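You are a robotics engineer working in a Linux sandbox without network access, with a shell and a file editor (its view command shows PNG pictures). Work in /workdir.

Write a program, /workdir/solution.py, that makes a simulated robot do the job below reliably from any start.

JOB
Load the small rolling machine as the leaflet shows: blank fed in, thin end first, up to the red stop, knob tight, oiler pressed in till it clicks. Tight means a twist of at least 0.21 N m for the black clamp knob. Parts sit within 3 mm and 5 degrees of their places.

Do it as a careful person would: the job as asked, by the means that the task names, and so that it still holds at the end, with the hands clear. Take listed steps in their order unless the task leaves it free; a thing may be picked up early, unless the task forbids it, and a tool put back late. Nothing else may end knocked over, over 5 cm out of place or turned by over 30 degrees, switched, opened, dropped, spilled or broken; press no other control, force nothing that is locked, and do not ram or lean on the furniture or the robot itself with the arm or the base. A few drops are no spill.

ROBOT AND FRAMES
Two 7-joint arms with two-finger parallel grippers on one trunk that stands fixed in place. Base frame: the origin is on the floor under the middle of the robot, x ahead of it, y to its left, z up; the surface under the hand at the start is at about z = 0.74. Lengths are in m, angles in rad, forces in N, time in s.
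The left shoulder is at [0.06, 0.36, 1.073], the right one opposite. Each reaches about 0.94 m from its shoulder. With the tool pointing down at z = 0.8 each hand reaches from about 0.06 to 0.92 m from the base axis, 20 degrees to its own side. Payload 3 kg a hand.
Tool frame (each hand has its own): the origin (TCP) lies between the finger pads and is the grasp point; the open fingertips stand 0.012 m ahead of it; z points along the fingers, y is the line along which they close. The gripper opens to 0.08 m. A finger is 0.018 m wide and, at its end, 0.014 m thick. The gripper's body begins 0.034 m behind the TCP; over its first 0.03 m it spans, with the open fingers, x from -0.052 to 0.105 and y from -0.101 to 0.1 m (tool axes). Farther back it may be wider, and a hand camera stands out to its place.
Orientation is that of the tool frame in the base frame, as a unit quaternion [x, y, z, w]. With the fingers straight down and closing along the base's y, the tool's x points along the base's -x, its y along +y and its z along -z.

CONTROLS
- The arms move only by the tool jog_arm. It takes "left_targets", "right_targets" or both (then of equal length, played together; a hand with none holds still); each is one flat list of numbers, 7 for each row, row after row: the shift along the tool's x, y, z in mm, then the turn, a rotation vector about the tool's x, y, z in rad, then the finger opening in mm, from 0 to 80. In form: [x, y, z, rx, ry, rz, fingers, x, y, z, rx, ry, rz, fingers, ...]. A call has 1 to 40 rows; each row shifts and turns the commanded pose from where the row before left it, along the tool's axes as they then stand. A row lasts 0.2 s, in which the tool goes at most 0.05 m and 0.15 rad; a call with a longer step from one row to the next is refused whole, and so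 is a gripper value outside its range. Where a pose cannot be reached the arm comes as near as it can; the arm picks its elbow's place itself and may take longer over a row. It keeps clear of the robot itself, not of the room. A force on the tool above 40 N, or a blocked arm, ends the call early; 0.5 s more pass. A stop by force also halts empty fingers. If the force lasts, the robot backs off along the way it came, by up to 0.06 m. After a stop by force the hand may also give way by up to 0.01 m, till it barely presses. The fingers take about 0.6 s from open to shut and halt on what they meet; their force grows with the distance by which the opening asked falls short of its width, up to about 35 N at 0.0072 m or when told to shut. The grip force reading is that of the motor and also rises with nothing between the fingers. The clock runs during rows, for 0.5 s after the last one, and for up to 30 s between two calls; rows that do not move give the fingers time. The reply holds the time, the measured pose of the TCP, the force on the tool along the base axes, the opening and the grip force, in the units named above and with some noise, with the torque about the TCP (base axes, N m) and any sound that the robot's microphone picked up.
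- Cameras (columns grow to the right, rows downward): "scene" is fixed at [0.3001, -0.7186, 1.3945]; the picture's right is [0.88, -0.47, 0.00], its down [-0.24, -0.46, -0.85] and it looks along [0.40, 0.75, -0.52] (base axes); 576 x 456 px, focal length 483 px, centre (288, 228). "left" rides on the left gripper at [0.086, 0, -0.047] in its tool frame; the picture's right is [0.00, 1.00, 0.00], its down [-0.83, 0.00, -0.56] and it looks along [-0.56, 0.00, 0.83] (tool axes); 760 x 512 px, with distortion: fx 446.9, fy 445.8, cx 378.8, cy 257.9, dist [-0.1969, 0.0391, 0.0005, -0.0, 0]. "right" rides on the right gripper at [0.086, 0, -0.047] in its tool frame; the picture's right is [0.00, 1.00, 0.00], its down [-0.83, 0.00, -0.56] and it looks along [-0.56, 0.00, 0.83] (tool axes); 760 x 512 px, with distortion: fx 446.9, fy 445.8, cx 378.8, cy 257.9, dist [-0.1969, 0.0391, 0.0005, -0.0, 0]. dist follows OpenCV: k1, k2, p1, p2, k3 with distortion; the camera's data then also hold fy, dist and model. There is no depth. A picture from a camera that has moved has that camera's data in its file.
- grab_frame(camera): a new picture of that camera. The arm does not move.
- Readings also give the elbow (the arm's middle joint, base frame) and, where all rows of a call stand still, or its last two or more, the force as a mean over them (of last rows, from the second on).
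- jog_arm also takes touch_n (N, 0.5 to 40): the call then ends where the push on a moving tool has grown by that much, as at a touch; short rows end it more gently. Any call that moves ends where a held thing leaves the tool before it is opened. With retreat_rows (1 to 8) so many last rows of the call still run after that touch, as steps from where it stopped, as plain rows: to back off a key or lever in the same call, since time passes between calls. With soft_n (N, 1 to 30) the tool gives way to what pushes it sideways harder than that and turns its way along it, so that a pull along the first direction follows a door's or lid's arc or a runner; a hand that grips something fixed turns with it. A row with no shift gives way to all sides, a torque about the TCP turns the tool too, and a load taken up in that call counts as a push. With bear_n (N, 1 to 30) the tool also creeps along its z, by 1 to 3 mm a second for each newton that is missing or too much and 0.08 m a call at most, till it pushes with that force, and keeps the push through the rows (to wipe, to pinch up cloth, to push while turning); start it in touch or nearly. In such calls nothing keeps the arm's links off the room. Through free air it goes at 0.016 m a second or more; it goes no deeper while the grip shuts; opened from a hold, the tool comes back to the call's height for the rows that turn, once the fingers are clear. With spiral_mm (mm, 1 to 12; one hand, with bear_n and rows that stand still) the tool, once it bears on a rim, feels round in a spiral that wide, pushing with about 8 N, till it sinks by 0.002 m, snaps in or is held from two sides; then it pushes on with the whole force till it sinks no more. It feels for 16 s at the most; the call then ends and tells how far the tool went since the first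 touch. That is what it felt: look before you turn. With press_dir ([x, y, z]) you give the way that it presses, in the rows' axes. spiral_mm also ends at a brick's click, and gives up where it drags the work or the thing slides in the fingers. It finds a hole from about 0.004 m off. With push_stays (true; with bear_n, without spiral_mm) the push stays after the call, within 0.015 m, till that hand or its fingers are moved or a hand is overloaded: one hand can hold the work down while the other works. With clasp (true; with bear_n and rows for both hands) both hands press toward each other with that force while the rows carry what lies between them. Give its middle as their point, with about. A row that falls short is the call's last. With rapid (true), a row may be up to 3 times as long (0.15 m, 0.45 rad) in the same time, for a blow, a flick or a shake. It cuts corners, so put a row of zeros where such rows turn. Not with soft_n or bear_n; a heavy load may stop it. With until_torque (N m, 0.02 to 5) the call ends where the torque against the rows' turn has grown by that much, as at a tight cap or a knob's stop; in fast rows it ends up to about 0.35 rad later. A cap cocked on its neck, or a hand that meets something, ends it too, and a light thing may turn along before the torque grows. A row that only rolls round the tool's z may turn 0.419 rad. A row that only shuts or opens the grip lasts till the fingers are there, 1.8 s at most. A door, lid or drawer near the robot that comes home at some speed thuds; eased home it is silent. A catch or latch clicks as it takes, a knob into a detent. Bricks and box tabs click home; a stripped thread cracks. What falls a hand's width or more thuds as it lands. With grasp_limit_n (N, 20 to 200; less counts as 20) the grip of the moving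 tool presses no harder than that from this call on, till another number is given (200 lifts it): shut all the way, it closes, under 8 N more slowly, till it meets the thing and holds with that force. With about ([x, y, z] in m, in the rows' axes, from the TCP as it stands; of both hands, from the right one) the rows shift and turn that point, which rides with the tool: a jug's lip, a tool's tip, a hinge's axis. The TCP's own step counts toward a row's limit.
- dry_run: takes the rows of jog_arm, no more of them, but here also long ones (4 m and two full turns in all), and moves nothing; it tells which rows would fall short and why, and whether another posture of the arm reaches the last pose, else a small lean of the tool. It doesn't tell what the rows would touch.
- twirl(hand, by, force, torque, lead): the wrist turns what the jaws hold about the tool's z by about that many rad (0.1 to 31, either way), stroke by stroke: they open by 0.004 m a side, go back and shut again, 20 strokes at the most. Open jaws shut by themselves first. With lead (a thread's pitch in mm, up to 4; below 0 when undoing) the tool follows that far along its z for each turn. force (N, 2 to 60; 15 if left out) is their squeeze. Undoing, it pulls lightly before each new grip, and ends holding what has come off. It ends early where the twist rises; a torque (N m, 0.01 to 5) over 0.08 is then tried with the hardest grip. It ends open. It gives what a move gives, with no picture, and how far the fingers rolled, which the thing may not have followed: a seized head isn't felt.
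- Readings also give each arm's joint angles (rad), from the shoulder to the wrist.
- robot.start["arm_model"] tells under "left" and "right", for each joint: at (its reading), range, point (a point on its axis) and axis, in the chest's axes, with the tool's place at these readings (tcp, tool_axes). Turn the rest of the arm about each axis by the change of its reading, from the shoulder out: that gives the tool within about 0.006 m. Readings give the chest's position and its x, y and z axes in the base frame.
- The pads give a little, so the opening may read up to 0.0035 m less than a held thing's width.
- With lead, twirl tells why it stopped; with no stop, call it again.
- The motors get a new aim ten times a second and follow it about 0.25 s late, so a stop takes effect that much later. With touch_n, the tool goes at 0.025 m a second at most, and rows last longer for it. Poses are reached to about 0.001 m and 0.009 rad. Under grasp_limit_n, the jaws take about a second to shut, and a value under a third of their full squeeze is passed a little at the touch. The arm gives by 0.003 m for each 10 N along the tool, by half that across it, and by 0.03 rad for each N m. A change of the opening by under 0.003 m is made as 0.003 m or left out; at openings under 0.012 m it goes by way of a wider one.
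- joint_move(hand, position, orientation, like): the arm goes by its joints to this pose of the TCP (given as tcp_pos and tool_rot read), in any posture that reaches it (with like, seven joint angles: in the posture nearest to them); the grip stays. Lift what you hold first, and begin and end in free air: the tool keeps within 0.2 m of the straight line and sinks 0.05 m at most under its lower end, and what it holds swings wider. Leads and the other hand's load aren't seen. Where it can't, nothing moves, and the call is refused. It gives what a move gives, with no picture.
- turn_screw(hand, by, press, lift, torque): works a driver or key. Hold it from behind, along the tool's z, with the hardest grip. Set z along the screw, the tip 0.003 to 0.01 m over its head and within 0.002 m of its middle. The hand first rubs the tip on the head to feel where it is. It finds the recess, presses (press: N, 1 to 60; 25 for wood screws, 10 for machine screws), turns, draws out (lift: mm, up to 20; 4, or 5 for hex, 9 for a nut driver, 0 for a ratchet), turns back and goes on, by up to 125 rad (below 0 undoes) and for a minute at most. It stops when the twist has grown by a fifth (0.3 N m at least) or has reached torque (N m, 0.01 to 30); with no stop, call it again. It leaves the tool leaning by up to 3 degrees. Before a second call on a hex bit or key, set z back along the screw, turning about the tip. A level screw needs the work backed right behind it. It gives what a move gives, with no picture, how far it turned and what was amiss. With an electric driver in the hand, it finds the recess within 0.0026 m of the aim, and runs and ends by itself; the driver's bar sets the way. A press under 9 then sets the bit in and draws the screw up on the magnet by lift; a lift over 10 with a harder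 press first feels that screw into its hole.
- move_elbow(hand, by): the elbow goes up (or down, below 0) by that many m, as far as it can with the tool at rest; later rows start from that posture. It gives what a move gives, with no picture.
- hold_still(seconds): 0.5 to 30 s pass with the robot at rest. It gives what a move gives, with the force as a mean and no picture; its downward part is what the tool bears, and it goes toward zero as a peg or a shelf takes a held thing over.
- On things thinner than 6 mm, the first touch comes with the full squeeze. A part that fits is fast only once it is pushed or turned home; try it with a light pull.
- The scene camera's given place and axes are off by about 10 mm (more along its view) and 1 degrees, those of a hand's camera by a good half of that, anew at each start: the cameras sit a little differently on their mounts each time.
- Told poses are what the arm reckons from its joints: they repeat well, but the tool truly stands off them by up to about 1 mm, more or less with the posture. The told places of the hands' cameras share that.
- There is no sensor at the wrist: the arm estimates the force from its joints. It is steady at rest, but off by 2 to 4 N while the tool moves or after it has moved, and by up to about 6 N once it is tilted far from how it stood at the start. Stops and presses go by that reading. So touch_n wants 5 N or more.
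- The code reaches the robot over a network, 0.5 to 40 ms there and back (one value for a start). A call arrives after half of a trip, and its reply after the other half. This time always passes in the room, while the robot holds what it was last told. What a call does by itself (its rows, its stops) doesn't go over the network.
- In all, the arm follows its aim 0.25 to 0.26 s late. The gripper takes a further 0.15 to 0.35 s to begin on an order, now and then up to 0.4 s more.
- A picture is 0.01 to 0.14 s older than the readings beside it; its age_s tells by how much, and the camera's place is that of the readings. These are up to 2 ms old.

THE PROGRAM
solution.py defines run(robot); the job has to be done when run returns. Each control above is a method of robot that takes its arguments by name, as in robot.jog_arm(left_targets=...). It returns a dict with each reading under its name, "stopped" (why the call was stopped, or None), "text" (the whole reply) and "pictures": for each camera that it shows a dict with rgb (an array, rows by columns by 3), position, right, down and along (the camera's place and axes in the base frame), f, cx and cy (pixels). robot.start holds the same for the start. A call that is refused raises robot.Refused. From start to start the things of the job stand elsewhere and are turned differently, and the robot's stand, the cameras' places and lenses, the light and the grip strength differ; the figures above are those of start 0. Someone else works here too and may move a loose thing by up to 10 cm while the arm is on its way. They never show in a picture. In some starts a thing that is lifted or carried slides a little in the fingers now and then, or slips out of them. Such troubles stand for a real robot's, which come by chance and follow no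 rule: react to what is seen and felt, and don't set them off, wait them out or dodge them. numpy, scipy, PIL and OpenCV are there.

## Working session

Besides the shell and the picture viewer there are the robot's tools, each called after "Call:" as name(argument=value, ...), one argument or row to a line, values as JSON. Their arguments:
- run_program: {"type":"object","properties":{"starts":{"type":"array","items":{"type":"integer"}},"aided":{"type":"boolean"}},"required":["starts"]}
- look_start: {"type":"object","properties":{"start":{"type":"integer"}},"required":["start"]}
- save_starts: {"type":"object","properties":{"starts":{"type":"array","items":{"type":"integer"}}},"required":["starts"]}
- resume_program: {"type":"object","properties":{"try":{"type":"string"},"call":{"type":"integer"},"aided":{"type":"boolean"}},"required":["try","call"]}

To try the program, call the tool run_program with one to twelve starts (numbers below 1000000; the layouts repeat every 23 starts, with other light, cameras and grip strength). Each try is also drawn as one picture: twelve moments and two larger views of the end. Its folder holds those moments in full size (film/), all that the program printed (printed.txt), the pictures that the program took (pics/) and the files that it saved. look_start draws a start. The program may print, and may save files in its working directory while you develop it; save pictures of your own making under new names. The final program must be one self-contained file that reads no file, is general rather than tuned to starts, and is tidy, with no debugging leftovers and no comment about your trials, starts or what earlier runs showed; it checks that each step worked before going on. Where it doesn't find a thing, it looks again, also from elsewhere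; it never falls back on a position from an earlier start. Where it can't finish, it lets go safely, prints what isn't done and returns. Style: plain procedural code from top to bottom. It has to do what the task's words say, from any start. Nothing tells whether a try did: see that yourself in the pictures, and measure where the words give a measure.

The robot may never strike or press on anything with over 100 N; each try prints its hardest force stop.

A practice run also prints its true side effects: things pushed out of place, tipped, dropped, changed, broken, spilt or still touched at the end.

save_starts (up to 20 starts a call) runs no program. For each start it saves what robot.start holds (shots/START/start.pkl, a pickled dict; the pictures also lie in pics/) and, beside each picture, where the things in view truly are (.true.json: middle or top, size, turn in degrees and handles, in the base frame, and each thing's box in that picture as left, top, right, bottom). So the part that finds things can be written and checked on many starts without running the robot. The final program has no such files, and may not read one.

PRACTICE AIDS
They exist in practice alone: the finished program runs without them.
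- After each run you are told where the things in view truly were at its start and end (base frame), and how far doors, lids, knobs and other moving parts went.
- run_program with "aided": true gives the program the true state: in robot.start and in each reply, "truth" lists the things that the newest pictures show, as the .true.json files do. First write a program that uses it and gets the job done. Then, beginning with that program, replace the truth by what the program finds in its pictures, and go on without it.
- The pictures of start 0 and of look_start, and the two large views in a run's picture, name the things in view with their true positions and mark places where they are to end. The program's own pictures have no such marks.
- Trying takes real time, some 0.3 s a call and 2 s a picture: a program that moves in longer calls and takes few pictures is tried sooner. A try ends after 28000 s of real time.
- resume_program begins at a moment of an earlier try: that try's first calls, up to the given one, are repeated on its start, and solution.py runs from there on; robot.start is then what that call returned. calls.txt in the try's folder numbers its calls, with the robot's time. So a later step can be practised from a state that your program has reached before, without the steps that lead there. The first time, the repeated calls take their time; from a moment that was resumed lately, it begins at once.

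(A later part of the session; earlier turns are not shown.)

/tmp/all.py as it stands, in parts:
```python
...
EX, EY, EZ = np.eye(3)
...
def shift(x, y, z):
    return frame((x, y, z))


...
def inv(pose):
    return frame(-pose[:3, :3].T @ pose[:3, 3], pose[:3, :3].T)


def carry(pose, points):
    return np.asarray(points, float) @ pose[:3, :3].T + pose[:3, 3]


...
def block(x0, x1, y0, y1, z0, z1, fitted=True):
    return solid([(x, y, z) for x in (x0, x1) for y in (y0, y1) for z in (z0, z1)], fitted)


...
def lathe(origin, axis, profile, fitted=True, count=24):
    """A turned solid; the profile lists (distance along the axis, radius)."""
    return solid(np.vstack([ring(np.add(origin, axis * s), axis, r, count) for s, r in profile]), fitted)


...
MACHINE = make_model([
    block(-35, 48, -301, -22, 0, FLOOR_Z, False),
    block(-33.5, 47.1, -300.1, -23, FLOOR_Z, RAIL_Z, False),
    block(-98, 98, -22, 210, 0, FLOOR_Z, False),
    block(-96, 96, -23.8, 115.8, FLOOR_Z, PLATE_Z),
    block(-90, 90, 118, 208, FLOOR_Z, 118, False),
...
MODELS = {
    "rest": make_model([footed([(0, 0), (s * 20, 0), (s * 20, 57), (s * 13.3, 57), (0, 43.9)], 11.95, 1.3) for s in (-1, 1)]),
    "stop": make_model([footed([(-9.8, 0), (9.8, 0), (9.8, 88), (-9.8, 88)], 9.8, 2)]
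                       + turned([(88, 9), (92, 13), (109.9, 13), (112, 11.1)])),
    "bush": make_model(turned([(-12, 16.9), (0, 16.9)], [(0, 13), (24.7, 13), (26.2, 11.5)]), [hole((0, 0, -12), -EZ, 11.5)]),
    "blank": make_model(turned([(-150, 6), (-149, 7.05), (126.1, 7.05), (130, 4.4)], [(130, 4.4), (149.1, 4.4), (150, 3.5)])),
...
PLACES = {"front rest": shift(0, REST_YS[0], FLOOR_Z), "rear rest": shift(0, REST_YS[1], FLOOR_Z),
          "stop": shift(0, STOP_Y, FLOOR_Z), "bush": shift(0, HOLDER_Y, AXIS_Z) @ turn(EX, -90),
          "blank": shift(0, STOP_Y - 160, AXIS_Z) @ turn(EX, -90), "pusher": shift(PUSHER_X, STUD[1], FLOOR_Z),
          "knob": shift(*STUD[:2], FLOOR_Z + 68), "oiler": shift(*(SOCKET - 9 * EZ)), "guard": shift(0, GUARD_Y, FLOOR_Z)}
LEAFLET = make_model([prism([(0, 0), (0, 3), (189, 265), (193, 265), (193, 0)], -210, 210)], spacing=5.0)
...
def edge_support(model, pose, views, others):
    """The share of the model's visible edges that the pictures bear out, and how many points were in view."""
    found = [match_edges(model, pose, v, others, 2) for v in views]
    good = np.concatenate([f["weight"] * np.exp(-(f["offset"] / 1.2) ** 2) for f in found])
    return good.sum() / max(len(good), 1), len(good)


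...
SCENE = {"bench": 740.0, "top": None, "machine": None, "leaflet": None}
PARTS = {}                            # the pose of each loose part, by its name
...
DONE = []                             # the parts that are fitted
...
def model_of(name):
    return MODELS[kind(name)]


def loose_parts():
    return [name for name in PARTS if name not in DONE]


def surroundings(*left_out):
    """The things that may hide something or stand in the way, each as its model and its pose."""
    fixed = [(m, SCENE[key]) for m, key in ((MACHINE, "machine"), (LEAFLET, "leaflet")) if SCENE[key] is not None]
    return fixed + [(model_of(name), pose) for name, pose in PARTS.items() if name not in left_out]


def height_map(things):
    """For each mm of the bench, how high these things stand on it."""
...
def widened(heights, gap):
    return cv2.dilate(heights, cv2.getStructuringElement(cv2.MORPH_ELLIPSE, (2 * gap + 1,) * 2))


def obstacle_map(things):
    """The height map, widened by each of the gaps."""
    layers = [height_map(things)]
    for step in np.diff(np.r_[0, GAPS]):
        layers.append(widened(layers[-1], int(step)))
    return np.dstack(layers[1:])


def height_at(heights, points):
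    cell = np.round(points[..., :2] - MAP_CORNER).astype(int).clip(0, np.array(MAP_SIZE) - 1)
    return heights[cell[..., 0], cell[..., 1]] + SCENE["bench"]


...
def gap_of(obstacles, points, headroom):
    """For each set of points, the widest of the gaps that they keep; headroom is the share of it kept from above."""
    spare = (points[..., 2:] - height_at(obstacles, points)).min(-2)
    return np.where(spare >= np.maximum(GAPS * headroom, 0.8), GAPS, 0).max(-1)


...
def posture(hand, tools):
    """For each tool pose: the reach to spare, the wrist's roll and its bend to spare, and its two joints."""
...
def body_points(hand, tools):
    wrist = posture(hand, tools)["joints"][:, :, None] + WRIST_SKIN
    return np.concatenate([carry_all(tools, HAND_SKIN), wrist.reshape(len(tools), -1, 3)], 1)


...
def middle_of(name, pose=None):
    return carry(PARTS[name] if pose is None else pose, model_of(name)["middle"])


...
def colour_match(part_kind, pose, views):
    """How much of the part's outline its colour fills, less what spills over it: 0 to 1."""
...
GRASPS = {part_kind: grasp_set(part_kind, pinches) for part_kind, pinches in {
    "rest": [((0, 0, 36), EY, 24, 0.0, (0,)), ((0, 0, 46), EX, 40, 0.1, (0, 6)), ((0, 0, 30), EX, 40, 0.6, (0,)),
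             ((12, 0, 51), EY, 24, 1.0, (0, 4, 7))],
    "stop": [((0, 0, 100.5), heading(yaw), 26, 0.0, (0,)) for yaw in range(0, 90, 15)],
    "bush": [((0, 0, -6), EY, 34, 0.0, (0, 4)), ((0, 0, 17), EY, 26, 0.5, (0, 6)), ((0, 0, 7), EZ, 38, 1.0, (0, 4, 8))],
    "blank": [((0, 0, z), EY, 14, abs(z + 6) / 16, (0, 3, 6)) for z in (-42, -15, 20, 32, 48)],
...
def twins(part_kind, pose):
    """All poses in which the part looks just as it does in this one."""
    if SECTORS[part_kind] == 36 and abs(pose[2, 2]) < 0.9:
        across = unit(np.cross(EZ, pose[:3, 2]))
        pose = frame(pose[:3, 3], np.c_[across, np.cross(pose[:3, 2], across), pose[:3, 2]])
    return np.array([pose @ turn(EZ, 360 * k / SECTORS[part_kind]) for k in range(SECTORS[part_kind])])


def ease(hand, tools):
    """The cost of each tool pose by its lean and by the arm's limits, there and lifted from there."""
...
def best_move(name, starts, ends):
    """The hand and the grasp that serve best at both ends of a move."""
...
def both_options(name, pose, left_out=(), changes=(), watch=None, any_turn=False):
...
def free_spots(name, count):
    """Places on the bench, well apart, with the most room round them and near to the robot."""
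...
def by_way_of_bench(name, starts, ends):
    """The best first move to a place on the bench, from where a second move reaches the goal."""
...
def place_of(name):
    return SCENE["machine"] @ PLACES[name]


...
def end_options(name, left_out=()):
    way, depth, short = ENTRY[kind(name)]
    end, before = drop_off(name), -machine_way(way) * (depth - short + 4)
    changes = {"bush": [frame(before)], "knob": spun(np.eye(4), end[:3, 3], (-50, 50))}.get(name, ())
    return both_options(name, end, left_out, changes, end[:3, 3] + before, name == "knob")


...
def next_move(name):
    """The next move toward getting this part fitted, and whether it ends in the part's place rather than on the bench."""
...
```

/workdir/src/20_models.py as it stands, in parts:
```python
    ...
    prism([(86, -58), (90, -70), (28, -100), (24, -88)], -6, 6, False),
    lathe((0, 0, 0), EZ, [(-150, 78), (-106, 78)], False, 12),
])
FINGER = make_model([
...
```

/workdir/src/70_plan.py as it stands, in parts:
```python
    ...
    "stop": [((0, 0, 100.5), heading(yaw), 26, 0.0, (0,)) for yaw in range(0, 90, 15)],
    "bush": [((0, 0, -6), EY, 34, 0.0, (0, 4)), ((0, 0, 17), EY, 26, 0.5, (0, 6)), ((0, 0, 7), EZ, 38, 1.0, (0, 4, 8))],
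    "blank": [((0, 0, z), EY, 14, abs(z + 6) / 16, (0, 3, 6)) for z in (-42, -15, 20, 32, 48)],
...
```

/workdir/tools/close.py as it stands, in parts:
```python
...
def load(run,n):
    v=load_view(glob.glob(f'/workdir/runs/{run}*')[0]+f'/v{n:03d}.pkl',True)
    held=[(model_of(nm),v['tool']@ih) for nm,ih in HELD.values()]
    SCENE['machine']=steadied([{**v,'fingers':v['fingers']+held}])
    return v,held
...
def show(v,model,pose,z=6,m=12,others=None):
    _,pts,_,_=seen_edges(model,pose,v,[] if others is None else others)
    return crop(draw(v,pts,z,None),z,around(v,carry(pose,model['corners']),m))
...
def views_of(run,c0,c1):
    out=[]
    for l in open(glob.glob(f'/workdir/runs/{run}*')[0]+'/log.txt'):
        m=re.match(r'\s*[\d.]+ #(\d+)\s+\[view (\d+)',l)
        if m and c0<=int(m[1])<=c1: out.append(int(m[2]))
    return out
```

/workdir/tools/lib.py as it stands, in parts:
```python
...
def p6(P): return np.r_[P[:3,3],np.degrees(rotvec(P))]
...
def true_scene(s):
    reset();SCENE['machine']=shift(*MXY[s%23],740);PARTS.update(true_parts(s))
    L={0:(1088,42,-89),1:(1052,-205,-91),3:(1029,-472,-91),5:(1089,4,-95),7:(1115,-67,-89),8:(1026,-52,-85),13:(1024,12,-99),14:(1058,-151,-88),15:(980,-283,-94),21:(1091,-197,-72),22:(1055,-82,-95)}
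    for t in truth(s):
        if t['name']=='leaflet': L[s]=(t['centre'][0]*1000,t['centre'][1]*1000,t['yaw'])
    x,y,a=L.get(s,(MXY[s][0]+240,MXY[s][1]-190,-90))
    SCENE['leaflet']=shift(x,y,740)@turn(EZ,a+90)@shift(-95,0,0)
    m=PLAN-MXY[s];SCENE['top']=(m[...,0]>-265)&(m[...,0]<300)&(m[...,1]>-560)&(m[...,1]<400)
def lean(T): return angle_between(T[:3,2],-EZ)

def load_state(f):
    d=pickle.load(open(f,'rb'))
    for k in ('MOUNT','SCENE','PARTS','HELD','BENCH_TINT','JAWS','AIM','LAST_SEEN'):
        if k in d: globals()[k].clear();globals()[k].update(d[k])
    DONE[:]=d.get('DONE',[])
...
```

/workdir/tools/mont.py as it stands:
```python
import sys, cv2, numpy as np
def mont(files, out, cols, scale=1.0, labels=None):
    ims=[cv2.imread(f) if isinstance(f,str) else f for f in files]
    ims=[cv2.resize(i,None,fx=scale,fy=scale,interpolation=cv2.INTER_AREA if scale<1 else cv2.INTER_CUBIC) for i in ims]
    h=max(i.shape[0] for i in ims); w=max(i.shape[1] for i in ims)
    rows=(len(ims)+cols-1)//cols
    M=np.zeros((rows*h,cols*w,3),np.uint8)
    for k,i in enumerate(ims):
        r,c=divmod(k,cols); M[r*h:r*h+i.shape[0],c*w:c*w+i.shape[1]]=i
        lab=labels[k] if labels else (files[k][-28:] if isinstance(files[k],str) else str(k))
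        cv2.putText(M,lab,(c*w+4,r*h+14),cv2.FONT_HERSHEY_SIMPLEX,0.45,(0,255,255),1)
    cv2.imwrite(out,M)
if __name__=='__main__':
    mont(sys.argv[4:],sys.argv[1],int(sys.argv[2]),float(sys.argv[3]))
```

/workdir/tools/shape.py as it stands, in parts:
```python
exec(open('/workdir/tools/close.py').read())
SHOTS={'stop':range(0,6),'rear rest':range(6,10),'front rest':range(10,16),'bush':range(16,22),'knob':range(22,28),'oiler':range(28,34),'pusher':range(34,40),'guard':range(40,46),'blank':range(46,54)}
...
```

View /workdir/start0/pics/000_scene.png

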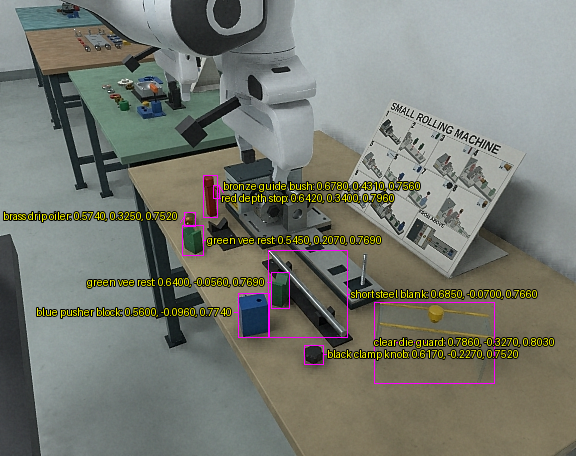

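```bash
cd /workdir && python - <<'E'
s=open('src/20_models.py').read()
s=s.replace("""    lathe((0, 0, 0), EZ, [(-150, 78), (-106, 78)], False, 12),
""","""    lathe((0, 0, 0), EZ, [(-150, 48), (-106, 48)], False, 12),
    block(-30, 30, -90, 90, -152, -106, False),
""")
open('src/20_models.py','w').write(s)
s=open('src/70_plan.py').read()
s=s.replace("""    "bush": [((0, 0, -6), EY, 34, 0.0, (0, 4)), ((0, 0, 17), EY, 26, 0.5, (0, 6)), ((0, 0, 7), EZ, 38, 1.0, (0, 4, 8))],""",
"""    "bush": [((0, 0, -6), EY, 34, 0.0, (0, 4)), ((0, 0, 17), EY, 26, 0.5, (0, 6)), ((0, 0, 7), EZ, 38, 1.0, (0, 4, 8))],""")
open('src/70_plan.py','w').write(s)
E
cat tools/lib.py | head -80; (timeout 550 python tools/test_plan.py 12 18 > /tmp/p1.txt 2>&1 &) ; timeout 550 python tools/test_plan.py 10 ; cat /tmp/p1.txt
```

```text
import sys,pickle,glob,json,time,os
def log(*a): pass
exec(compile(''.join(open(f).read() for f in sorted(glob.glob('/workdir/src/*.py'))),'/tmp/all.py','exec'))
open('/tmp/all.py','w').write(''.join(open(f).read() for f in sorted(glob.glob('/workdir/src/*.py'))))
sys.path.insert(0,'/workdir/tools')
from mont import mont
np.set_printoptions(suppress=True,precision=2,linewidth=190)
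def truth(s):
    T={}
    for c in ['scene','left','right']:
        for t in json.load(open(f'/workdir/shots/{s%23}/pics/000_{c}.true.json'))['things']: T[(t['name'],tuple(t['centre']))]=t
    return list(T.values())
def start_views(s):
    d=pickle.load(open(f'/workdir/shots/{s}/start.pkl','rb'))
    return [make_view(h,d['pictures'][h],frame(np.array(d[h+'_tcp_pos'])*1000,Rotation.from_quat(d[h+'_tool_rot']).as_matrix()),80) for h in('left','right')]
def overlay(v,things,z=1,box=None):
    im=cv2.resize(v['rgb'].clip(0,255).astype(np.uint8)[:,:,::-1],None,fx=z,fy=z,interpolation=cv2.INTER_CUBIC)
    for k,(m,p) in enumerate(things):
        _,_,px,n=seen_edges(m,p,v,things[:k]+things[k+1:])
        for a in px: cv2.circle(im,tuple(np.round(((a+0.5)*z-0.5)*16).astype(int)),10,(255,0,255),-1,cv2.LINE_AA,4)
    if box is not None: im=im[max(0,box[1]*z):box[3]*z,max(0,box[0]*z):box[2]*z]
    return im
def classim(v):
    c=colours(v);im=np.zeros(v['rgb'].shape,np.uint8);im[:]=(255,0,255)
    for k,col in dict(bench=(120,170,190),grey=(200,200,200),black=(0,0,0),gold=(0,220,255),red=(0,0,255),green=(0,200,0),blue=(255,0,0)).items(): im[c[k]]=col
    im[~v['free']]//=2
    return im
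def load_view(f,state=False):
    d=pickle.load(open(f,'rb'));p=dict(d['picture']);p['rgb']=cv2.imdecode(p['rgb'],1)
    if state:
        for k in ('MOUNT','SCENE','PARTS','HELD','BENCH_TINT'): globals()[k].clear();globals()[k].update(d[k])
    return make_view(d['hand'],p,d['tool'],d['opening'])
SHOULDER.update(left=np.array([60,360,1073.]),right=np.array([60,-360,1073.]))
class Fake:
    "kinematic stand-in for offline path tests"
    class Refused(Exception): pass
    def __init__(s,n):
        s.start=pickle.load(open(f'/workdir/shots/{n}/start.pkl','rb'));s.r=dict(s.start);s.rows=0;s.log=[]
    def jog_arm(s,**k):
        for h in('left','right'):
            if h+'_targets' not in k: continue
            P=frame(np.array(s.r[h+'_tcp_pos'])*1000,Rotation.from_quat(s.r[h+'_tool_rot']).as_matrix())
            for r in np.reshape(k[h+'_targets'],(-1,7)):
                assert np.linalg.norm(r[:3])<=50 and np.linalg.norm(r[3:6])<=0.15,r
                P=nudged(P,r[:6]);s.rows+=1;a=posture(h,P[None]);s.log.append((a['reach'][0],abs(a['roll'][0]),a['bend'][0]))
            s.r[h+'_tcp_pos']=P[:3,3]/1000;s.r[h+'_tool_rot']=Rotation.from_matrix(P[:3,:3]).as_quat();s.r[h+'_grip_width']=r[6]/1000
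        return dict(s.r)
    def grab_frame(s,camera): return s.start
MXY={0:(785,150),1:(835,0),2:(785,200),3:(785,-200),4:(835,150),5:(785,200),6:(785,0),7:(785,100),8:(785,150),9:(835,150),10:(785,150),11:(785,100),12:(785,150),13:(835,150),14:(785,50),15:(785,50),16:(835,0),17:(785,50),18:(835,100),19:(785,100),20:(835,0),21:(835,50),22:(785,100)}
SURV={int(d.split('start')[1]):d for d in sorted(glob.glob('/workdir/runs/00[789]_start*')+glob.glob('/workdir/runs/010_start*'))}
def reset():
    for h in MOUNT: MOUNT[h]=np.eye(4)
    BENCH_TINT.clear();PARTS.clear();HELD.clear();SCENE.update(bench=740.,machine=None,leaflet=None)
def load_survey(s):
    reset();vs=[load_view(f'{SURV[s]}/v{i:03d}.pkl') for i in range(12)]
    return vs
def p6(P): return np.r_[P[:3,3],np.degrees(rotvec(P))]
KIND={'green vee rest':'rest','red depth stop':'stop','bronze guide bush':'bush','short steel blank':'blank','blue pusher block':'pusher','clear die guard':'guard','black clamp knob':'knob','brass drip oiler':'oiler'}
def true_pose(t):
    k=KIND[t['name']];y=t['yaw']
    if k in('rest','pusher','guard'): R=turn(EZ,y+90)
    elif k in('stop','knob'): R=turn(EZ,y+(30 if k=='knob' else 0))
    elif k=='bush': R=turn(EZ,y-90)@turn(EX,90+t['tilt'])
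    elif k=='blank': R=turn(EZ,y-90)@turn(EX,90)
    else: R=turn(EZ,(y if t['centre'][2]<0.755 else -90)-90)@turn(EX,90)
    return shift(*(np.array(t['centre'])*1000-carry(R,MODELS[k]['middle'])))@R
def true_parts(s):
    P={}
    for t in truth(s):
        if t['name'] in KIND:
            k=KIND[t['name']]
            P[('front rest' if 'front rest' not in P else 'rear rest') if k=='rest' else k]=true_pose(t)
    return P
def perr(k,A,B):
    d=carry(A,MODELS[k]['middle'])-carry(B,MODELS[k]['middle'])
    a=angle_between(A[:3,2],B[:3,2]) if SECTORS[k]==36 else min(miss(A@turn(EZ,360/SECTORS[k]*i),B)[1] for i in range(SECTORS[k]))
    return d,a
def calibrated(s):
    vs=load_survey(s)
    for h in MOUNT: find_mount(h,vs[:2])
10 bla:>guar5.9 arc 27/29 !!oiler: the oiler cannot be taken and moved 67s
12 !!rear rest: the rear rest cannot be taken and moved arc 27/29 gua:>guar7.3 64s
```

```bash
cd /workdir && sed -n 80,200p tools/lib.py; cat /tmp/p1.txt; python - <<'E'
exec(open('/workdir/tools/lib.py').read())
for s in (10,12,14):
    true_scene(s)
    print(s,p6(SCENE['machine']),p6(SCENE['leaflet']))
    for n,P in PARTS.items(): print('  ',n,carry(inv(SCENE['machine']),middle_of(n)),P[:3,2],P[:3,0])
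E
```

```text
    for h in MOUNT: find_mount(h,vs[:2])
    for v in vs[:2]: colours(v)
    SCENE['machine']=calibrate(spot_machine(vs[2:],740.)[1],vs[2:],[]);SCENE['bench']=SCENE['machine'][2,3]
    return vs[2:]
def true_scene(s):
    reset();SCENE['machine']=shift(*MXY[s%23],740);PARTS.update(true_parts(s))
    L={0:(1088,42,-89),1:(1052,-205,-91),3:(1029,-472,-91),5:(1089,4,-95),7:(1115,-67,-89),8:(1026,-52,-85),13:(1024,12,-99),14:(1058,-151,-88),15:(980,-283,-94),21:(1091,-197,-72),22:(1055,-82,-95)}
    for t in truth(s):
        if t['name']=='leaflet': L[s]=(t['centre'][0]*1000,t['centre'][1]*1000,t['yaw'])
    x,y,a=L.get(s,(MXY[s][0]+240,MXY[s][1]-190,-90))
    SCENE['leaflet']=shift(x,y,740)@turn(EZ,a+90)@shift(-95,0,0)
    m=PLAN-MXY[s];SCENE['top']=(m[...,0]>-265)&(m[...,0]<300)&(m[...,1]>-560)&(m[...,1]<400)
def lean(T): return angle_between(T[:3,2],-EZ)

def load_state(f):
    d=pickle.load(open(f,'rb'))
    for k in ('MOUNT','SCENE','PARTS','HELD','BENCH_TINT','JAWS','AIM','LAST_SEEN'):
        if k in d: globals()[k].clear();globals()[k].update(d[k])
    DONE[:]=d.get('DONE',[])
def mark_(*a): pass
12 !!rear rest: the rear rest cannot be taken and moved arc 27/29 gua:>guar7.3 64s
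10 [785. 150. 740.   0.   0.   0.] [930. -40. 740.   0.   0.   0.]
   front rest [-229.   95.   29.] [0. 0. 1.] [-0.14  0.99  0.  ]
   rear rest [-224. -305.   29.] [0. 0. 1.] [-0.12 -0.99  0.  ]
   stop [-148.  181.   56.] [0. 0. 1.] [-0.42 -0.91  0.  ]
   bush [-173.  -76.   16.] [-0.17 -0.97 -0.16] [ 0.98 -0.17  0.  ]
   blank [-100. -220.   26.] [-0.  1.  0.] [-1. -0.  0.]
   pusher [-160. -190.   34.] [0. 0. 1.] [-0.89  0.45  0.  ]
   guard [  35. -339.   63.] [0. 0. 1.] [ 0.97 -0.22  0.  ]
   knob [-170. -357.   12.] [0. 0. 1.] [ 0.53 -0.85  0.  ]
   oiler [ -56. -235.   12.] [ 0.97 -0.26  0.  ] [0.26 0.97 0.  ]
12 [785. 150. 740.   0.   0.   0.] [930. -40. 740.   0.   0.   0.]
   front rest [-221.   80.   29.] [0. 0. 1.] [-0.9   0.44  0.  ]
   rear rest [ 127. -271.   29.] [0. 0. 1.] [ 0.74 -0.67  0.  ]
   stop [-152.  190.   56.] [0. 0. 1.] [ 0.34 -0.94  0.  ]
   bush [-191.  -81.   16.] [-0.92  0.35 -0.16] [-0.36 -0.93  0.  ]
   blank [-100. -220.   26.] [-0.  1.  0.] [-1. -0.  0.]
   pusher [-199. -218.   34.] [0. 0. 1.] [-0.99  0.14  0.  ]
   guard [  63. -445.   63.] [0. 0. 1.] [0.21 0.98 0.  ]
   knob [-161. -151.   12.] [0. 0. 1.] [-0.24  0.97  0.  ]
   oiler [-210.   -3.   12.] [-0.9   0.44  0.  ] [-0.44 -0.9   0.  ]
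14 [785.  50. 740.   0.   0.   0.] [ 963.06 -154.32  740.      0.      0.      2.  ]
   front rest [-240.  162.   29.] [0. 0. 1.] [-0.09  1.    0.  ]
   rear rest [-185. -244.   29.] [0. 0. 1.] [ 0.96 -0.28  0.  ]
   stop [-143.  166.   56.] [0. 0. 1.] [ 0.1  -0.99  0.  ]
   bush [-55. -91.  15.] [ 0.35  0.71 -0.62] [-0.9   0.44  0.  ]
   blank [-100. -220.   26.] [-0.  1.  0.] [-1. -0.  0.]
   pusher [-225.   59.   34.] [0. 0. 1.] [-0.77  0.64  0.  ]
   guard [  39. -209.   63.] [0. 0. 1.] [-0.98  0.21  0.  ]
   knob [  36. -420.   12.] [0. 0. 1.] [-0.91 -0.42  0.  ]
   oiler [-225.  -43.   12.] [-0.42 -0.91  0.  ] [ 0.91 -0.42  0.  ]
```

```bash
cd /workdir && ls runs | tr '\n' ' '; ls runs/025_start12 | head -5; ls runs/025_start12/film runs/025_start12/pics | head -50
```

```text
002_start0 004_start19 005_start19 006_start4 007_start0 007_start1 007_start3 008_start13 008_start14 008_start15 008_start21 008_start22 008_start5 008_start7 008_start8 009_start17 010_start6 011_start6 012_start6 013_start6 014_start6 015_start6 016_start6 017_start6 018_start6 019_start6 020_start6 021_start6 022_start6 023_start6 024_start6 025_start12 025_start14 025_start17 025_start4 026_start0 calls.txt
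film
film.png
log.txt
pics
runs/025_start12/film:
00_0s.png
01_6s.png
02_12s.png
03_28s.png
04_34s.png
05_70s.png
06_75s.png
07_80s.png
08_87s.png
09_99s.png
10_133s.png
11_133s.png

runs/025_start12/pics:
000_left.json
000_left.png
000_right.json
000_right.png
000_scene.json
000_scene.png
004_right.json
004_right.png
006_right.json
006_right.png
009_right.json
009_right.png
011_right.json
011_right.png
013_right.json
013_right.png
017_left.json
017_left.png
020_left.json
020_left.png
022_left.json
022_left.png
025_left.json
025_left.png
027_left.json
027_left.png
032_right.json
032_right.png
034_right.json
034_right.png
043_right.json
043_right.png
048_right.json
048_right.png
052_right.json
```

```bash
cd /workdir && ls runs/025_start12/s*.pkl runs/025_start14/s*.pkl; cat > /tmp/t.py <<'E'
exec(open('/workdir/tools/lib.py').read())
f=sorted(glob.glob('/workdir/runs/025_start12/s*.pkl'))[-1]
load_state(f);print(DONE,p6(SCENE['leaflet']),p6(SCENE['machine']))
n='rear rest';print(p6(PARTS[n]))
o=both_options(n,PARTS[n])
for h in o:
    c=o[h]['cost']+GRASPS['rest']['costs'];k=c.argmin();print(h,c[k],lean(o[h]['tool'][k]),p6(o[h]['tool'][k]),np.isfinite(c).sum())
    tools=(twins('rest',PARTS[n])[:,None]@GRASPS['rest']['poses']).reshape(-1,4,4)
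    e=ease(h,tools);print('  ease',np.sort(e)[:10],np.isfinite(e).sum())
    for k in np.argsort(e)[:8]:
        ob=obstacle_map(surroundings())
        print('   ',lean(tools[k]),{a:b for a,b in posture(h,tools[k:k+1]).items() if a!='joints'},gap_of(ob,body_points(h,tools[k:k+1]),0.7))
try: print({k:v for k,v in next_move(n)[0].items() if k in('hand','cost','name')})
except Trouble as e: print(e)
E
python /tmp/t.py; cat /tmp/p1.txt
```

```text
runs/025_start12/s022.pkl
runs/025_start12/s047.pkl
runs/025_start14/s022.pkl
runs/025_start14/s032.pkl
runs/025_start14/s066.pkl
runs/025_start14/s109.pkl
runs/025_start14/s134.pkl
['front rest'] [965.95   7.75 739.83   0.01   0.01   3.46] [784.52 150.91 739.81   0.     0.02   0.08]
[ 911.43 -120.73  739.74   -0.04   -0.05  137.95]
left inf 119.98453853534009 [ 911.4  -120.75  775.74  -70.64   27.09  122.26] 0
  ease [inf inf inf inf inf inf inf inf inf inf] 0
    119.98453853534009 {'reach': array([-482.63]), 'roll': array([-89.17]), 'bend': array([190.57])} [0]
    119.98453853534009 {'reach': array([-482.63]), 'roll': array([90.83]), 'bend': array([190.57])} [0]
    109.98454322931502 {'reach': array([-493.01]), 'roll': array([-122.66]), 'bend': array([194.84])} [0]
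    109.98454322931502 {'reach': array([-493.01]), 'roll': array([57.34]), 'bend': array([194.84])} [0]
    99.98454735757394 {'reach': array([-489.6]), 'roll': array([-165.91]), 'bend': array([193.38])} [0]
    99.98454735757394 {'reach': array([-489.6]), 'roll': array([14.09]), 'bend': array([193.38])} [0]
    89.98455123724926 {'reach': array([-474.57]), 'roll': array([170.58]), 'bend': array([187.53])} [0]
    89.98455123724926 {'reach': array([-474.57]), 'roll': array([-9.42]), 'bend': array([187.53])} [0]
right inf 119.98453853534009 [ 911.4  -120.75  775.74  -70.64   27.09  122.26] 0
  ease [3.72 3.72 4.23 4.23 4.27 4.27 4.37 4.37 4.76 4.76] 12
    50.05021576068076 {'reach': array([12.24]), 'roll': array([-16.16]), 'bend': array([50.96])} [0]
    50.05021576068077 {'reach': array([12.24]), 'roll': array([-16.16]), 'bend': array([50.96])} [0]
    60.05021521620094 {'reach': array([16.07]), 'roll': array([-30.24]), 'bend': array([44.62])} [0]
    60.05021521620098 {'reach': array([16.07]), 'roll': array([-30.24]), 'bend': array([44.62])} [0]
    40.050216493861825 {'reach': array([4.17]), 'roll': array([-5.61]), 'bend': array([62.32])} [0]
    40.050216493861846 {'reach': array([4.17]), 'roll': array([-5.61]), 'bend': array([62.32])} [0]
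    50.05021576068076 {'reach': array([7.61]), 'roll': array([-16.16]), 'bend': array([52.69])} [0]
    50.05021576068077 {'reach': array([7.61]), 'roll': array([-16.16]), 'bend': array([52.69])} [0]
the rear rest cannot be taken and moved
12 !!rear rest: the rear rest cannot be taken and moved arc 27/29 gua:>guar7.3 64s
```

View /workdir/runs/025_start12/film.png

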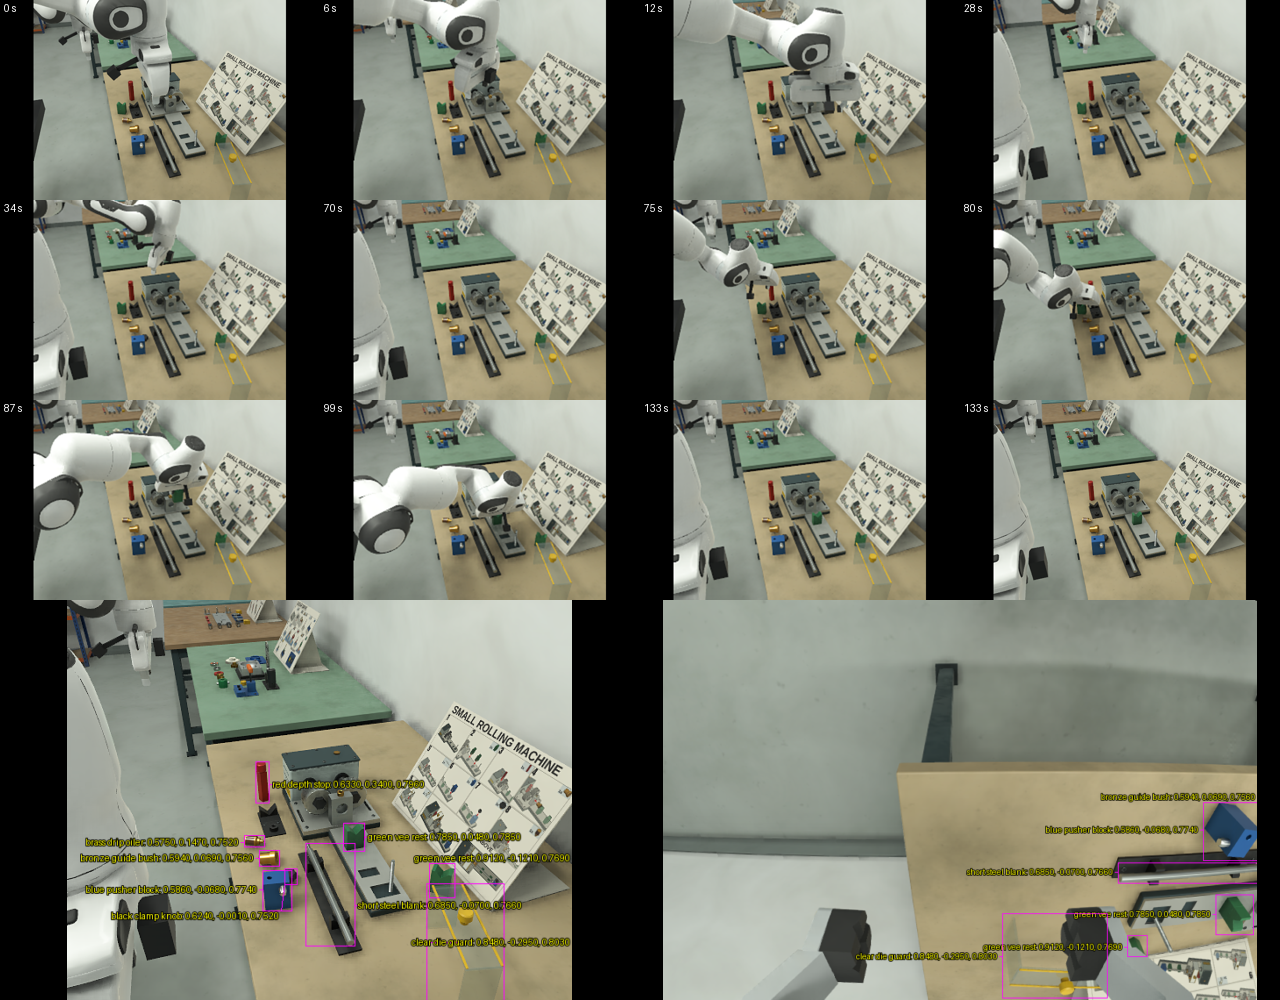

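```bash
cd /workdir && cat > /tmp/t.py <<'E'
exec(open('/workdir/tools/lib.py').read())
f=sorted(glob.glob('/workdir/runs/025_start12/s*.pkl'))[-1]
load_state(f)
n='rear rest';h='right'
G=GRASPS['rest']['poses']
tools=(twins('rest',PARTS[n])[:,None]@G).reshape(-1,4,4)
e=ease(h,tools)
things={'machine':(MACHINE,SCENE['machine']),'leaflet':(LEAFLET,SCENE['leaflet']),**{k:(model_of(k),P) for k,P in PARTS.items()}}
H={k:height_map([t]) for k,t in things.items()}
for k in np.argsort(e)[:12]:
    pts=body_points(h,tools[k:k+1])[0]
    print(p6(G[k%len(G)])[:3],'lean %.0f'%lean(tools[k]),'x',tools[k][:3,0],'z',tools[k][:3,2],'low %.0f'%(pts[:,2].min()-740))
    for nm,hm in H.items():
        d=pts[:,2]-height_at(widened(hm,3),pts)
        d[height_at(widened(hm,3),pts)<741]=99
        if d.min()<3: print('     ',nm,d.min(),carry(inv(tools[k]),pts[d.argmin()]),carry(inv(SCENE['machine']),pts[d.argmin()]))
E
python /tmp/t.py; cat /tmp/p1.txt
```

```text
[ 0.   -4.6  49.86] lean 50 x [-0.43 -0.48 -0.77] z [ 0.51  0.57 -0.64] low 6
      machine -27.008781249738036 [ 21.6   91.8  -49.47] [  20.57 -252.07   64.99]
      guard -96.14978238367735 [ 99.57   2.   -53.43] [  51.58 -351.71    7.8 ]
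[-0.    4.6  49.86] lean 50 x [-0.43 -0.48 -0.77] z [ 0.51  0.57 -0.64] low 6
      machine -27.008781249738036 [ 21.6   91.8  -49.47] [  20.57 -252.07   64.99]
      guard -96.14978238367735 [ 99.57   2.   -53.43] [  51.58 -351.71    7.8 ]
[ 0.  -5.2 49. ] lean 60 x [-0.33 -0.37 -0.87] z [ 0.58  0.64 -0.5 ] low -11
      machine -37.090963963502986 [ 21.6   91.8  -49.47] [  18.93 -253.89   54.91]
      guard -114.74183427692401 [107.  -6. -66.] [  53.29 -361.76  -10.79]
[-0.   5.2 49. ] lean 60 x [-0.33 -0.37 -0.87] z [ 0.58  0.64 -0.5 ] low -11
      machine -37.090963963502986 [ 21.6   91.8  -49.47] [  18.93 -253.89   54.91]
      guard -114.74183427692412 [107.  -6. -66.] [  53.29 -361.76  -10.79]
[ 0.   -3.86 50.6 ] lean 40 x [-0.51 -0.57 -0.64] z [ 0.43  0.48 -0.77] low 24
      machine -14.588945649747075 [ 21.67  91.87 -53.33] [  21.6  -250.82   77.41]
      guard -78.97787919842028 [ 95.86   2.   -47.14] [  52.86 -350.28   24.98]
[-0.    3.86 50.6 ] lean 40 x [-0.51 -0.57 -0.64] z [ 0.43  0.48 -0.77] low 24
      machine -14.588945649747075 [ 21.67  91.87 -53.33] [  21.6  -250.82   77.41]
      guard -78.97787919842028 [ 95.86   2.   -47.14] [  52.86 -350.28   24.98]
[ 0.  0. 46.] lean 50 x [-0.43 -0.48 -0.77] z [ 0.51  0.57 -0.64] low 2
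      machine -28.429509668922606 [ 21.67  91.87 -53.33] [  21.59 -250.85   63.57]
      guard -99.40598775526655 [101.43  -6.   -56.57] [  58.18 -356.33    4.55]
[ 0.  0. 46.] lean 50 x [-0.43 -0.48 -0.77] z [ 0.51  0.57 -0.64] low 2
      machine -28.429509668922606 [ 21.67  91.87 -53.33] [  21.59 -250.85   63.57]
      guard -99.40598775526655 [101.43  -6.   -56.57] [  58.18 -356.33    4.55]
[ 0.  0. 46.] lean 60 x [-0.33 -0.37 -0.87] z [ 0.58  0.64 -0.5 ] low -14
      machine -38.213549065699 [ 21.67  91.87 -53.33] [  20.1  -252.5    53.79]
      guard -117.73927594586735 [107.   2. -66.] [  50.85 -352.54  -13.79]
[ 0.  0. 46.] lean 60 x [-0.33 -0.37 -0.87] z [ 0.58  0.64 -0.5 ] low -14
      machine -38.21354906569911 [ 21.67  91.87 -53.33] [  20.1  -252.5    53.79]
      guard -117.73927594586746 [107.   2. -66.] [  50.85 -352.54  -13.79]
[ 0.  0. 30.] lean 60 x [-0.33 -0.37 -0.87] z [ 0.58  0.64 -0.5 ] low -30
      machine -54.213542339475 [ 21.67  91.87 -53.33] [  20.11 -252.5    37.79]
      guard -133.73926921964335 [107.   2. -66.] [  50.86 -352.53  -29.79]
[ 0.  0. 30.] lean 60 x [-0.33 -0.37 -0.87] z [ 0.58  0.64 -0.5 ] low -30
      machine -54.213542339474884 [ 21.67  91.87 -53.33] [  20.11 -252.5    37.79]
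      guard -133.73926921964323 [107.   2. -66.] [  50.86 -352.53  -29.79]
12 !!rear rest: the rear rest cannot be taken and moved arc 27/29 gua:>guar7.3 64s
```

```bash
cd /workdir && cat /tmp/p1.txt; pkill -f test_plan; cat > /tmp/t.py <<'E'
exec(open('/workdir/tools/lib.py').read())
true_scene(10)
n='oiler'
def rep(tag):
    o=both_options(n,PARTS[n],loose_parts())
    for h in o:
        c=o[h]['cost']+GRASPS[n]['costs'];k=c.argmin();print(tag,h,'%.1f'%c[k],'lean %.0f'%lean(o[h]['tool'][k]),np.isfinite(c).sum())
    return o
rep('start')
for name in list(PLACES)[:7]:
    PARTS[name]=place_of(name);DONE.append(name);st=rep(name)
ends=end_options(n)
for h in ends:
    c=ends[h]['cost'];print('end',h,np.sort(c)[:5],np.isfinite(c).sum())
print(best_move(n,st,ends)['cost'],free_spots(n,5))
print(by_way_of_bench(n,st,ends)['cost'])
E
python /tmp/t.py
```

```text
12 !!rear rest: the rear rest cannot be taken and moved arc 27/29 gua:>guar7.3 64s
18 bus:l9.6 !!blank: the guard cannot be taken and moved pus:>pusr12.5 pus:r10.0 arc 17/16 gua:>guar8.2 72s
start left inf lean 90 0
start right inf lean 90 0
front rest left inf lean 90 0
front rest right inf lean 90 0
rear rest left inf lean 90 0
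rear rest right inf lean 90 0
stop left inf lean 90 0
stop right inf lean 90 0
bush left inf lean 90 0
bush right inf lean 90 0
blank left inf lean 90 0
blank right inf lean 90 0
pusher left inf lean 90 0
pusher right inf lean 90 0
knob left inf lean 90 0
knob right inf lean 90 0
end left [1.32 1.32 1.32 1.32 1.32] 104
end right [2.86 2.86 3.08 3.08 3.11] 64
inf [array([ 620., -312.]), array([620., 436.]), array([592., -40.]), array([592.,  60.]), array([ 592., -140.])]
inf
```

```bash
cd /workdir && tools/lg 025_start4 "===== bush" | head -50; cat tools/close.py; ls runs/025_start4/v*.pkl | wc -l
```

```text
 185.2 #96 ===== bush call 96
 185.2 #96 plan bush via None bush left direct 9.0 detour 11.5
 216.1 #98 again bush 0.66 [610.07 123.11 756.44 73.35 -79.54 -67.93] [0.68 0.03]
 216.1 #98 review oiler 0.71 [0.8 0.]
 218.5 #100 again bush 0.69 [610.18 123.41 756.4 73.3 -79.6 -67.99] [0.33 0.08]
 221.7 #103 down None [-0.3 -0.69 -0.46 0.05 -0.09 -0.13] [-0.5 -0.4 -0.8]
 223.0 #104 grip 33.099999999999994 34 36.9 [0. 0. -0.7]
 228.9 #107 in hand bush 0.22 0.79 [0.8 -0.14 -0.58 0. -0. -0.03] [-1.33 -0.19 -1.68 -0.01 0.15 0.12]
 228.9 #107 machine [-0.09 -1.34 0.64] [0. 0. -0.03]
 228.9 #107 off [90.09 0.07]
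 234.8 #111 in hand bush 0.05 0.06 [0.21 0.13 0.37 -0. -0. 0.] [-2.33 0.35 0.6 -0. -5.1 0.01]
 234.8 #111 slid bush 0.06 [-2.33 0.35 0.6 -0. -5.1 0.01]
 234.8 #111 machine [0.06 -1.34 0.66] [0.02 0.02 -0.06]
 234.8 #111 off [0.65 0.07]
 238.9 #113 peck [0 0 0] False in 13.3 [-0.16 -4.66 0.08 0.05 -0. 0.05] [-1.1 -2.7 -1.]
 239.8 #114 left at [-0.04 0.15 -1.15 -0.01 -0.14 -0.08] [-3.2 -3.5 -0.2]
 245.3 #119 watch bush 0.09 [0.07 0.94 -10.13 0.18 -0.18 -0.]
 245.3 #119 TROUBLE the bush is not where it was left
 245.3 #119 ===== bush call 119
 257.8 #127 review blank 0.76 [0.1 0.]
 257.8 #127 review oiler 0.57 [0.1 0.1]
 257.8 #127 review knob 0.73 [0.1 0.7]
 257.8 #127 find bush 0.19 14 [833.59 130.79 809.92 -89.99 -1.59 1.6]
 298.5 #149 review pusher 0.76 [0.7 0.4]
 298.5 #149 review guard 0.52 [1.2 0.1]
 298.5 #149 review blank 0.73 [0.4 0.]
 298.5 #149 review oiler 0.53 [0.3 0.]
 298.5 #149 find bush 0.21 2 [896.79 -427.78 756.59 96.24 27.08 23.13]
 298.5 #149 TROUBLE the bush is not to be seen
 298.5 #149 ===== bush call 149
 315.4 #157 review blank 0.75 [0.1 0.]
 315.4 #157 review oiler 0.59 [0.1 0.2]
 315.4 #157 review knob 0.74 [0.1 0.8]
 315.4 #157 find bush 0.31 31 [855.33 117.05 791.72 5.26 127.7 123.12]
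 315.4 #157 find bush 0.19 13 [833.67 130.82 809.97 -90. -1.44 1.45]
 356.3 #179 review pusher 0.74 [1. 0.4]
 356.3 #179 review guard 0.53 [1.3 0.2]
 356.3 #179 review blank 0.72 [0.3 0.]
 356.3 #179 review oiler 0.54 [0.4 0.]
 356.3 #179 find bush 0.18 1 [895.84 -427.09 756.58 96.9 23.61 20.16]
 356.3 #179 TROUBLE the bush is not to be seen
 356.3 #179 ===== bush call 179
 373.8 #187 review blank 0.75 [0.1 0.]
 373.8 #187 review oiler 0.58 [0.1 0.2]
 373.8 #187 review knob 0.72 [0. 1.2]
 373.8 #187 find bush 0.28 23 [854.7 116.85 792.22 8.04 131.99 121.82]
 373.8 #187 find bush 0.16 8 [833.52 130.87 809.95 -90. -1.17 1.17]
 414.1 #209 review pusher 0.76 [0.7 0.4]
 414.1 #209 review guard 0.52 [0.7 0.2]
 414.1 #209 review blank 0.73 [0.2 0.]
exec(open('/workdir/tools/lib.py').read())
def draw(v,pts,z,box,im=None,col=(255,0,255)):
    if im is None: im=cv2.resize((v['rgb'].clip(0,255)/255)**0.7*255,None,fx=z,fy=z,interpolation=cv2.INTER_CUBIC).clip(0,255).astype(np.uint8)[:,:,::-1].copy()
    for a in project(v,pts)[0]: cv2.circle(im,tuple(np.round(((a+0.5)*z-0.5)*16).astype(int)),26,col,-1,cv2.LINE_AA,4)
    return im
def crop(im,z,box): return im[max(0,box[1]*z):box[3]*z,max(0,box[0]*z):box[2]*z]
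def load(run,n):
    v=load_view(glob.glob(f'/workdir/runs/{run}*')[0]+f'/v{n:03d}.pkl',True)
    held=[(model_of(nm),v['tool']@ih) for nm,ih in HELD.values()]
    SCENE['machine']=steadied([{**v,'fingers':v['fingers']+held}])
    return v,held
def around(v,pts,m=12):
    p=project(v,pts)[0];return [int(x) for x in (*np.maximum(p.min(0)-m,0),*np.minimum(p.max(0)+m,(760,512)))]
def tile(ims,h=520):
    cv2.imwrite('/tmp/o.png',np.hstack([cv2.resize(i,None,fx=h/i.shape[0],fy=h/i.shape[0],interpolation=cv2.INTER_AREA) for i in ims]))
def show(v,model,pose,z=6,m=12,others=None):
    _,pts,_,_=seen_edges(model,pose,v,[] if others is None else others)
    return crop(draw(v,pts,z,None),z,around(v,carry(pose,model['corners']),m))
import re
def views_of(run,c0,c1):
    out=[]
    for l in open(glob.glob(f'/workdir/runs/{run}*')[0]+'/log.txt'):
        m=re.match(r'\s*[\d.]+ #(\d+)\s+\[view (\d+)',l)
        if m and c0<=int(m[1])<=c1: out.append(int(m[2]))
    return out
132
```

```bash
cd /workdir && cat > /tmp/t.py <<'E'
exec(open('/workdir/tools/close.py').read())
ims=[]
ns=views_of('025_start4',107,127);print(ns)
for n in ns:
    v,held=load('025_start4',n)
    P=held[0][1] if held else SCENE['machine']@PLACES['bush']@shift(0,0,-10)
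    im=show(v,MODELS['bush'],P,3,70,surroundings('bush'))
    others=surroundings('bush')
    print(n,edge_support(MODELS['bush'],P,[v],others),colour_match('bush',P,[v]),lean(v['tool']))
    ims.append(cv2.resize(im,(420,420)))
mont(ims,'/tmp/o.png',4,1)
E
python /tmp/t.py
```

```text
[31, 32, 33, 34, 35, 36, 37]
31 (np.float64(0.2086539390077391), 140) 0.896729279947273 22.058832657714852
32 (np.float64(0.21007925281422937), 17) 0.17363620719325418 22.058832657714852
33 (np.float64(0.006369925692380469), 10) 0.24150861129278395 22.18106570071982
34 (np.float64(0.3145923953570127), 110) 0.5250990752972259 7.339397828684169
35 (np.float64(0.45081221299858343), 119) 0.6955533917559235 2.7691064992826124
36 (np.float64(0.408797408695324), 111) 0.5528424265547501 10.908389145554633
37 (np.float64(0.7564826698524968), 34) 0.2150506512301013 2.361779480323594
```

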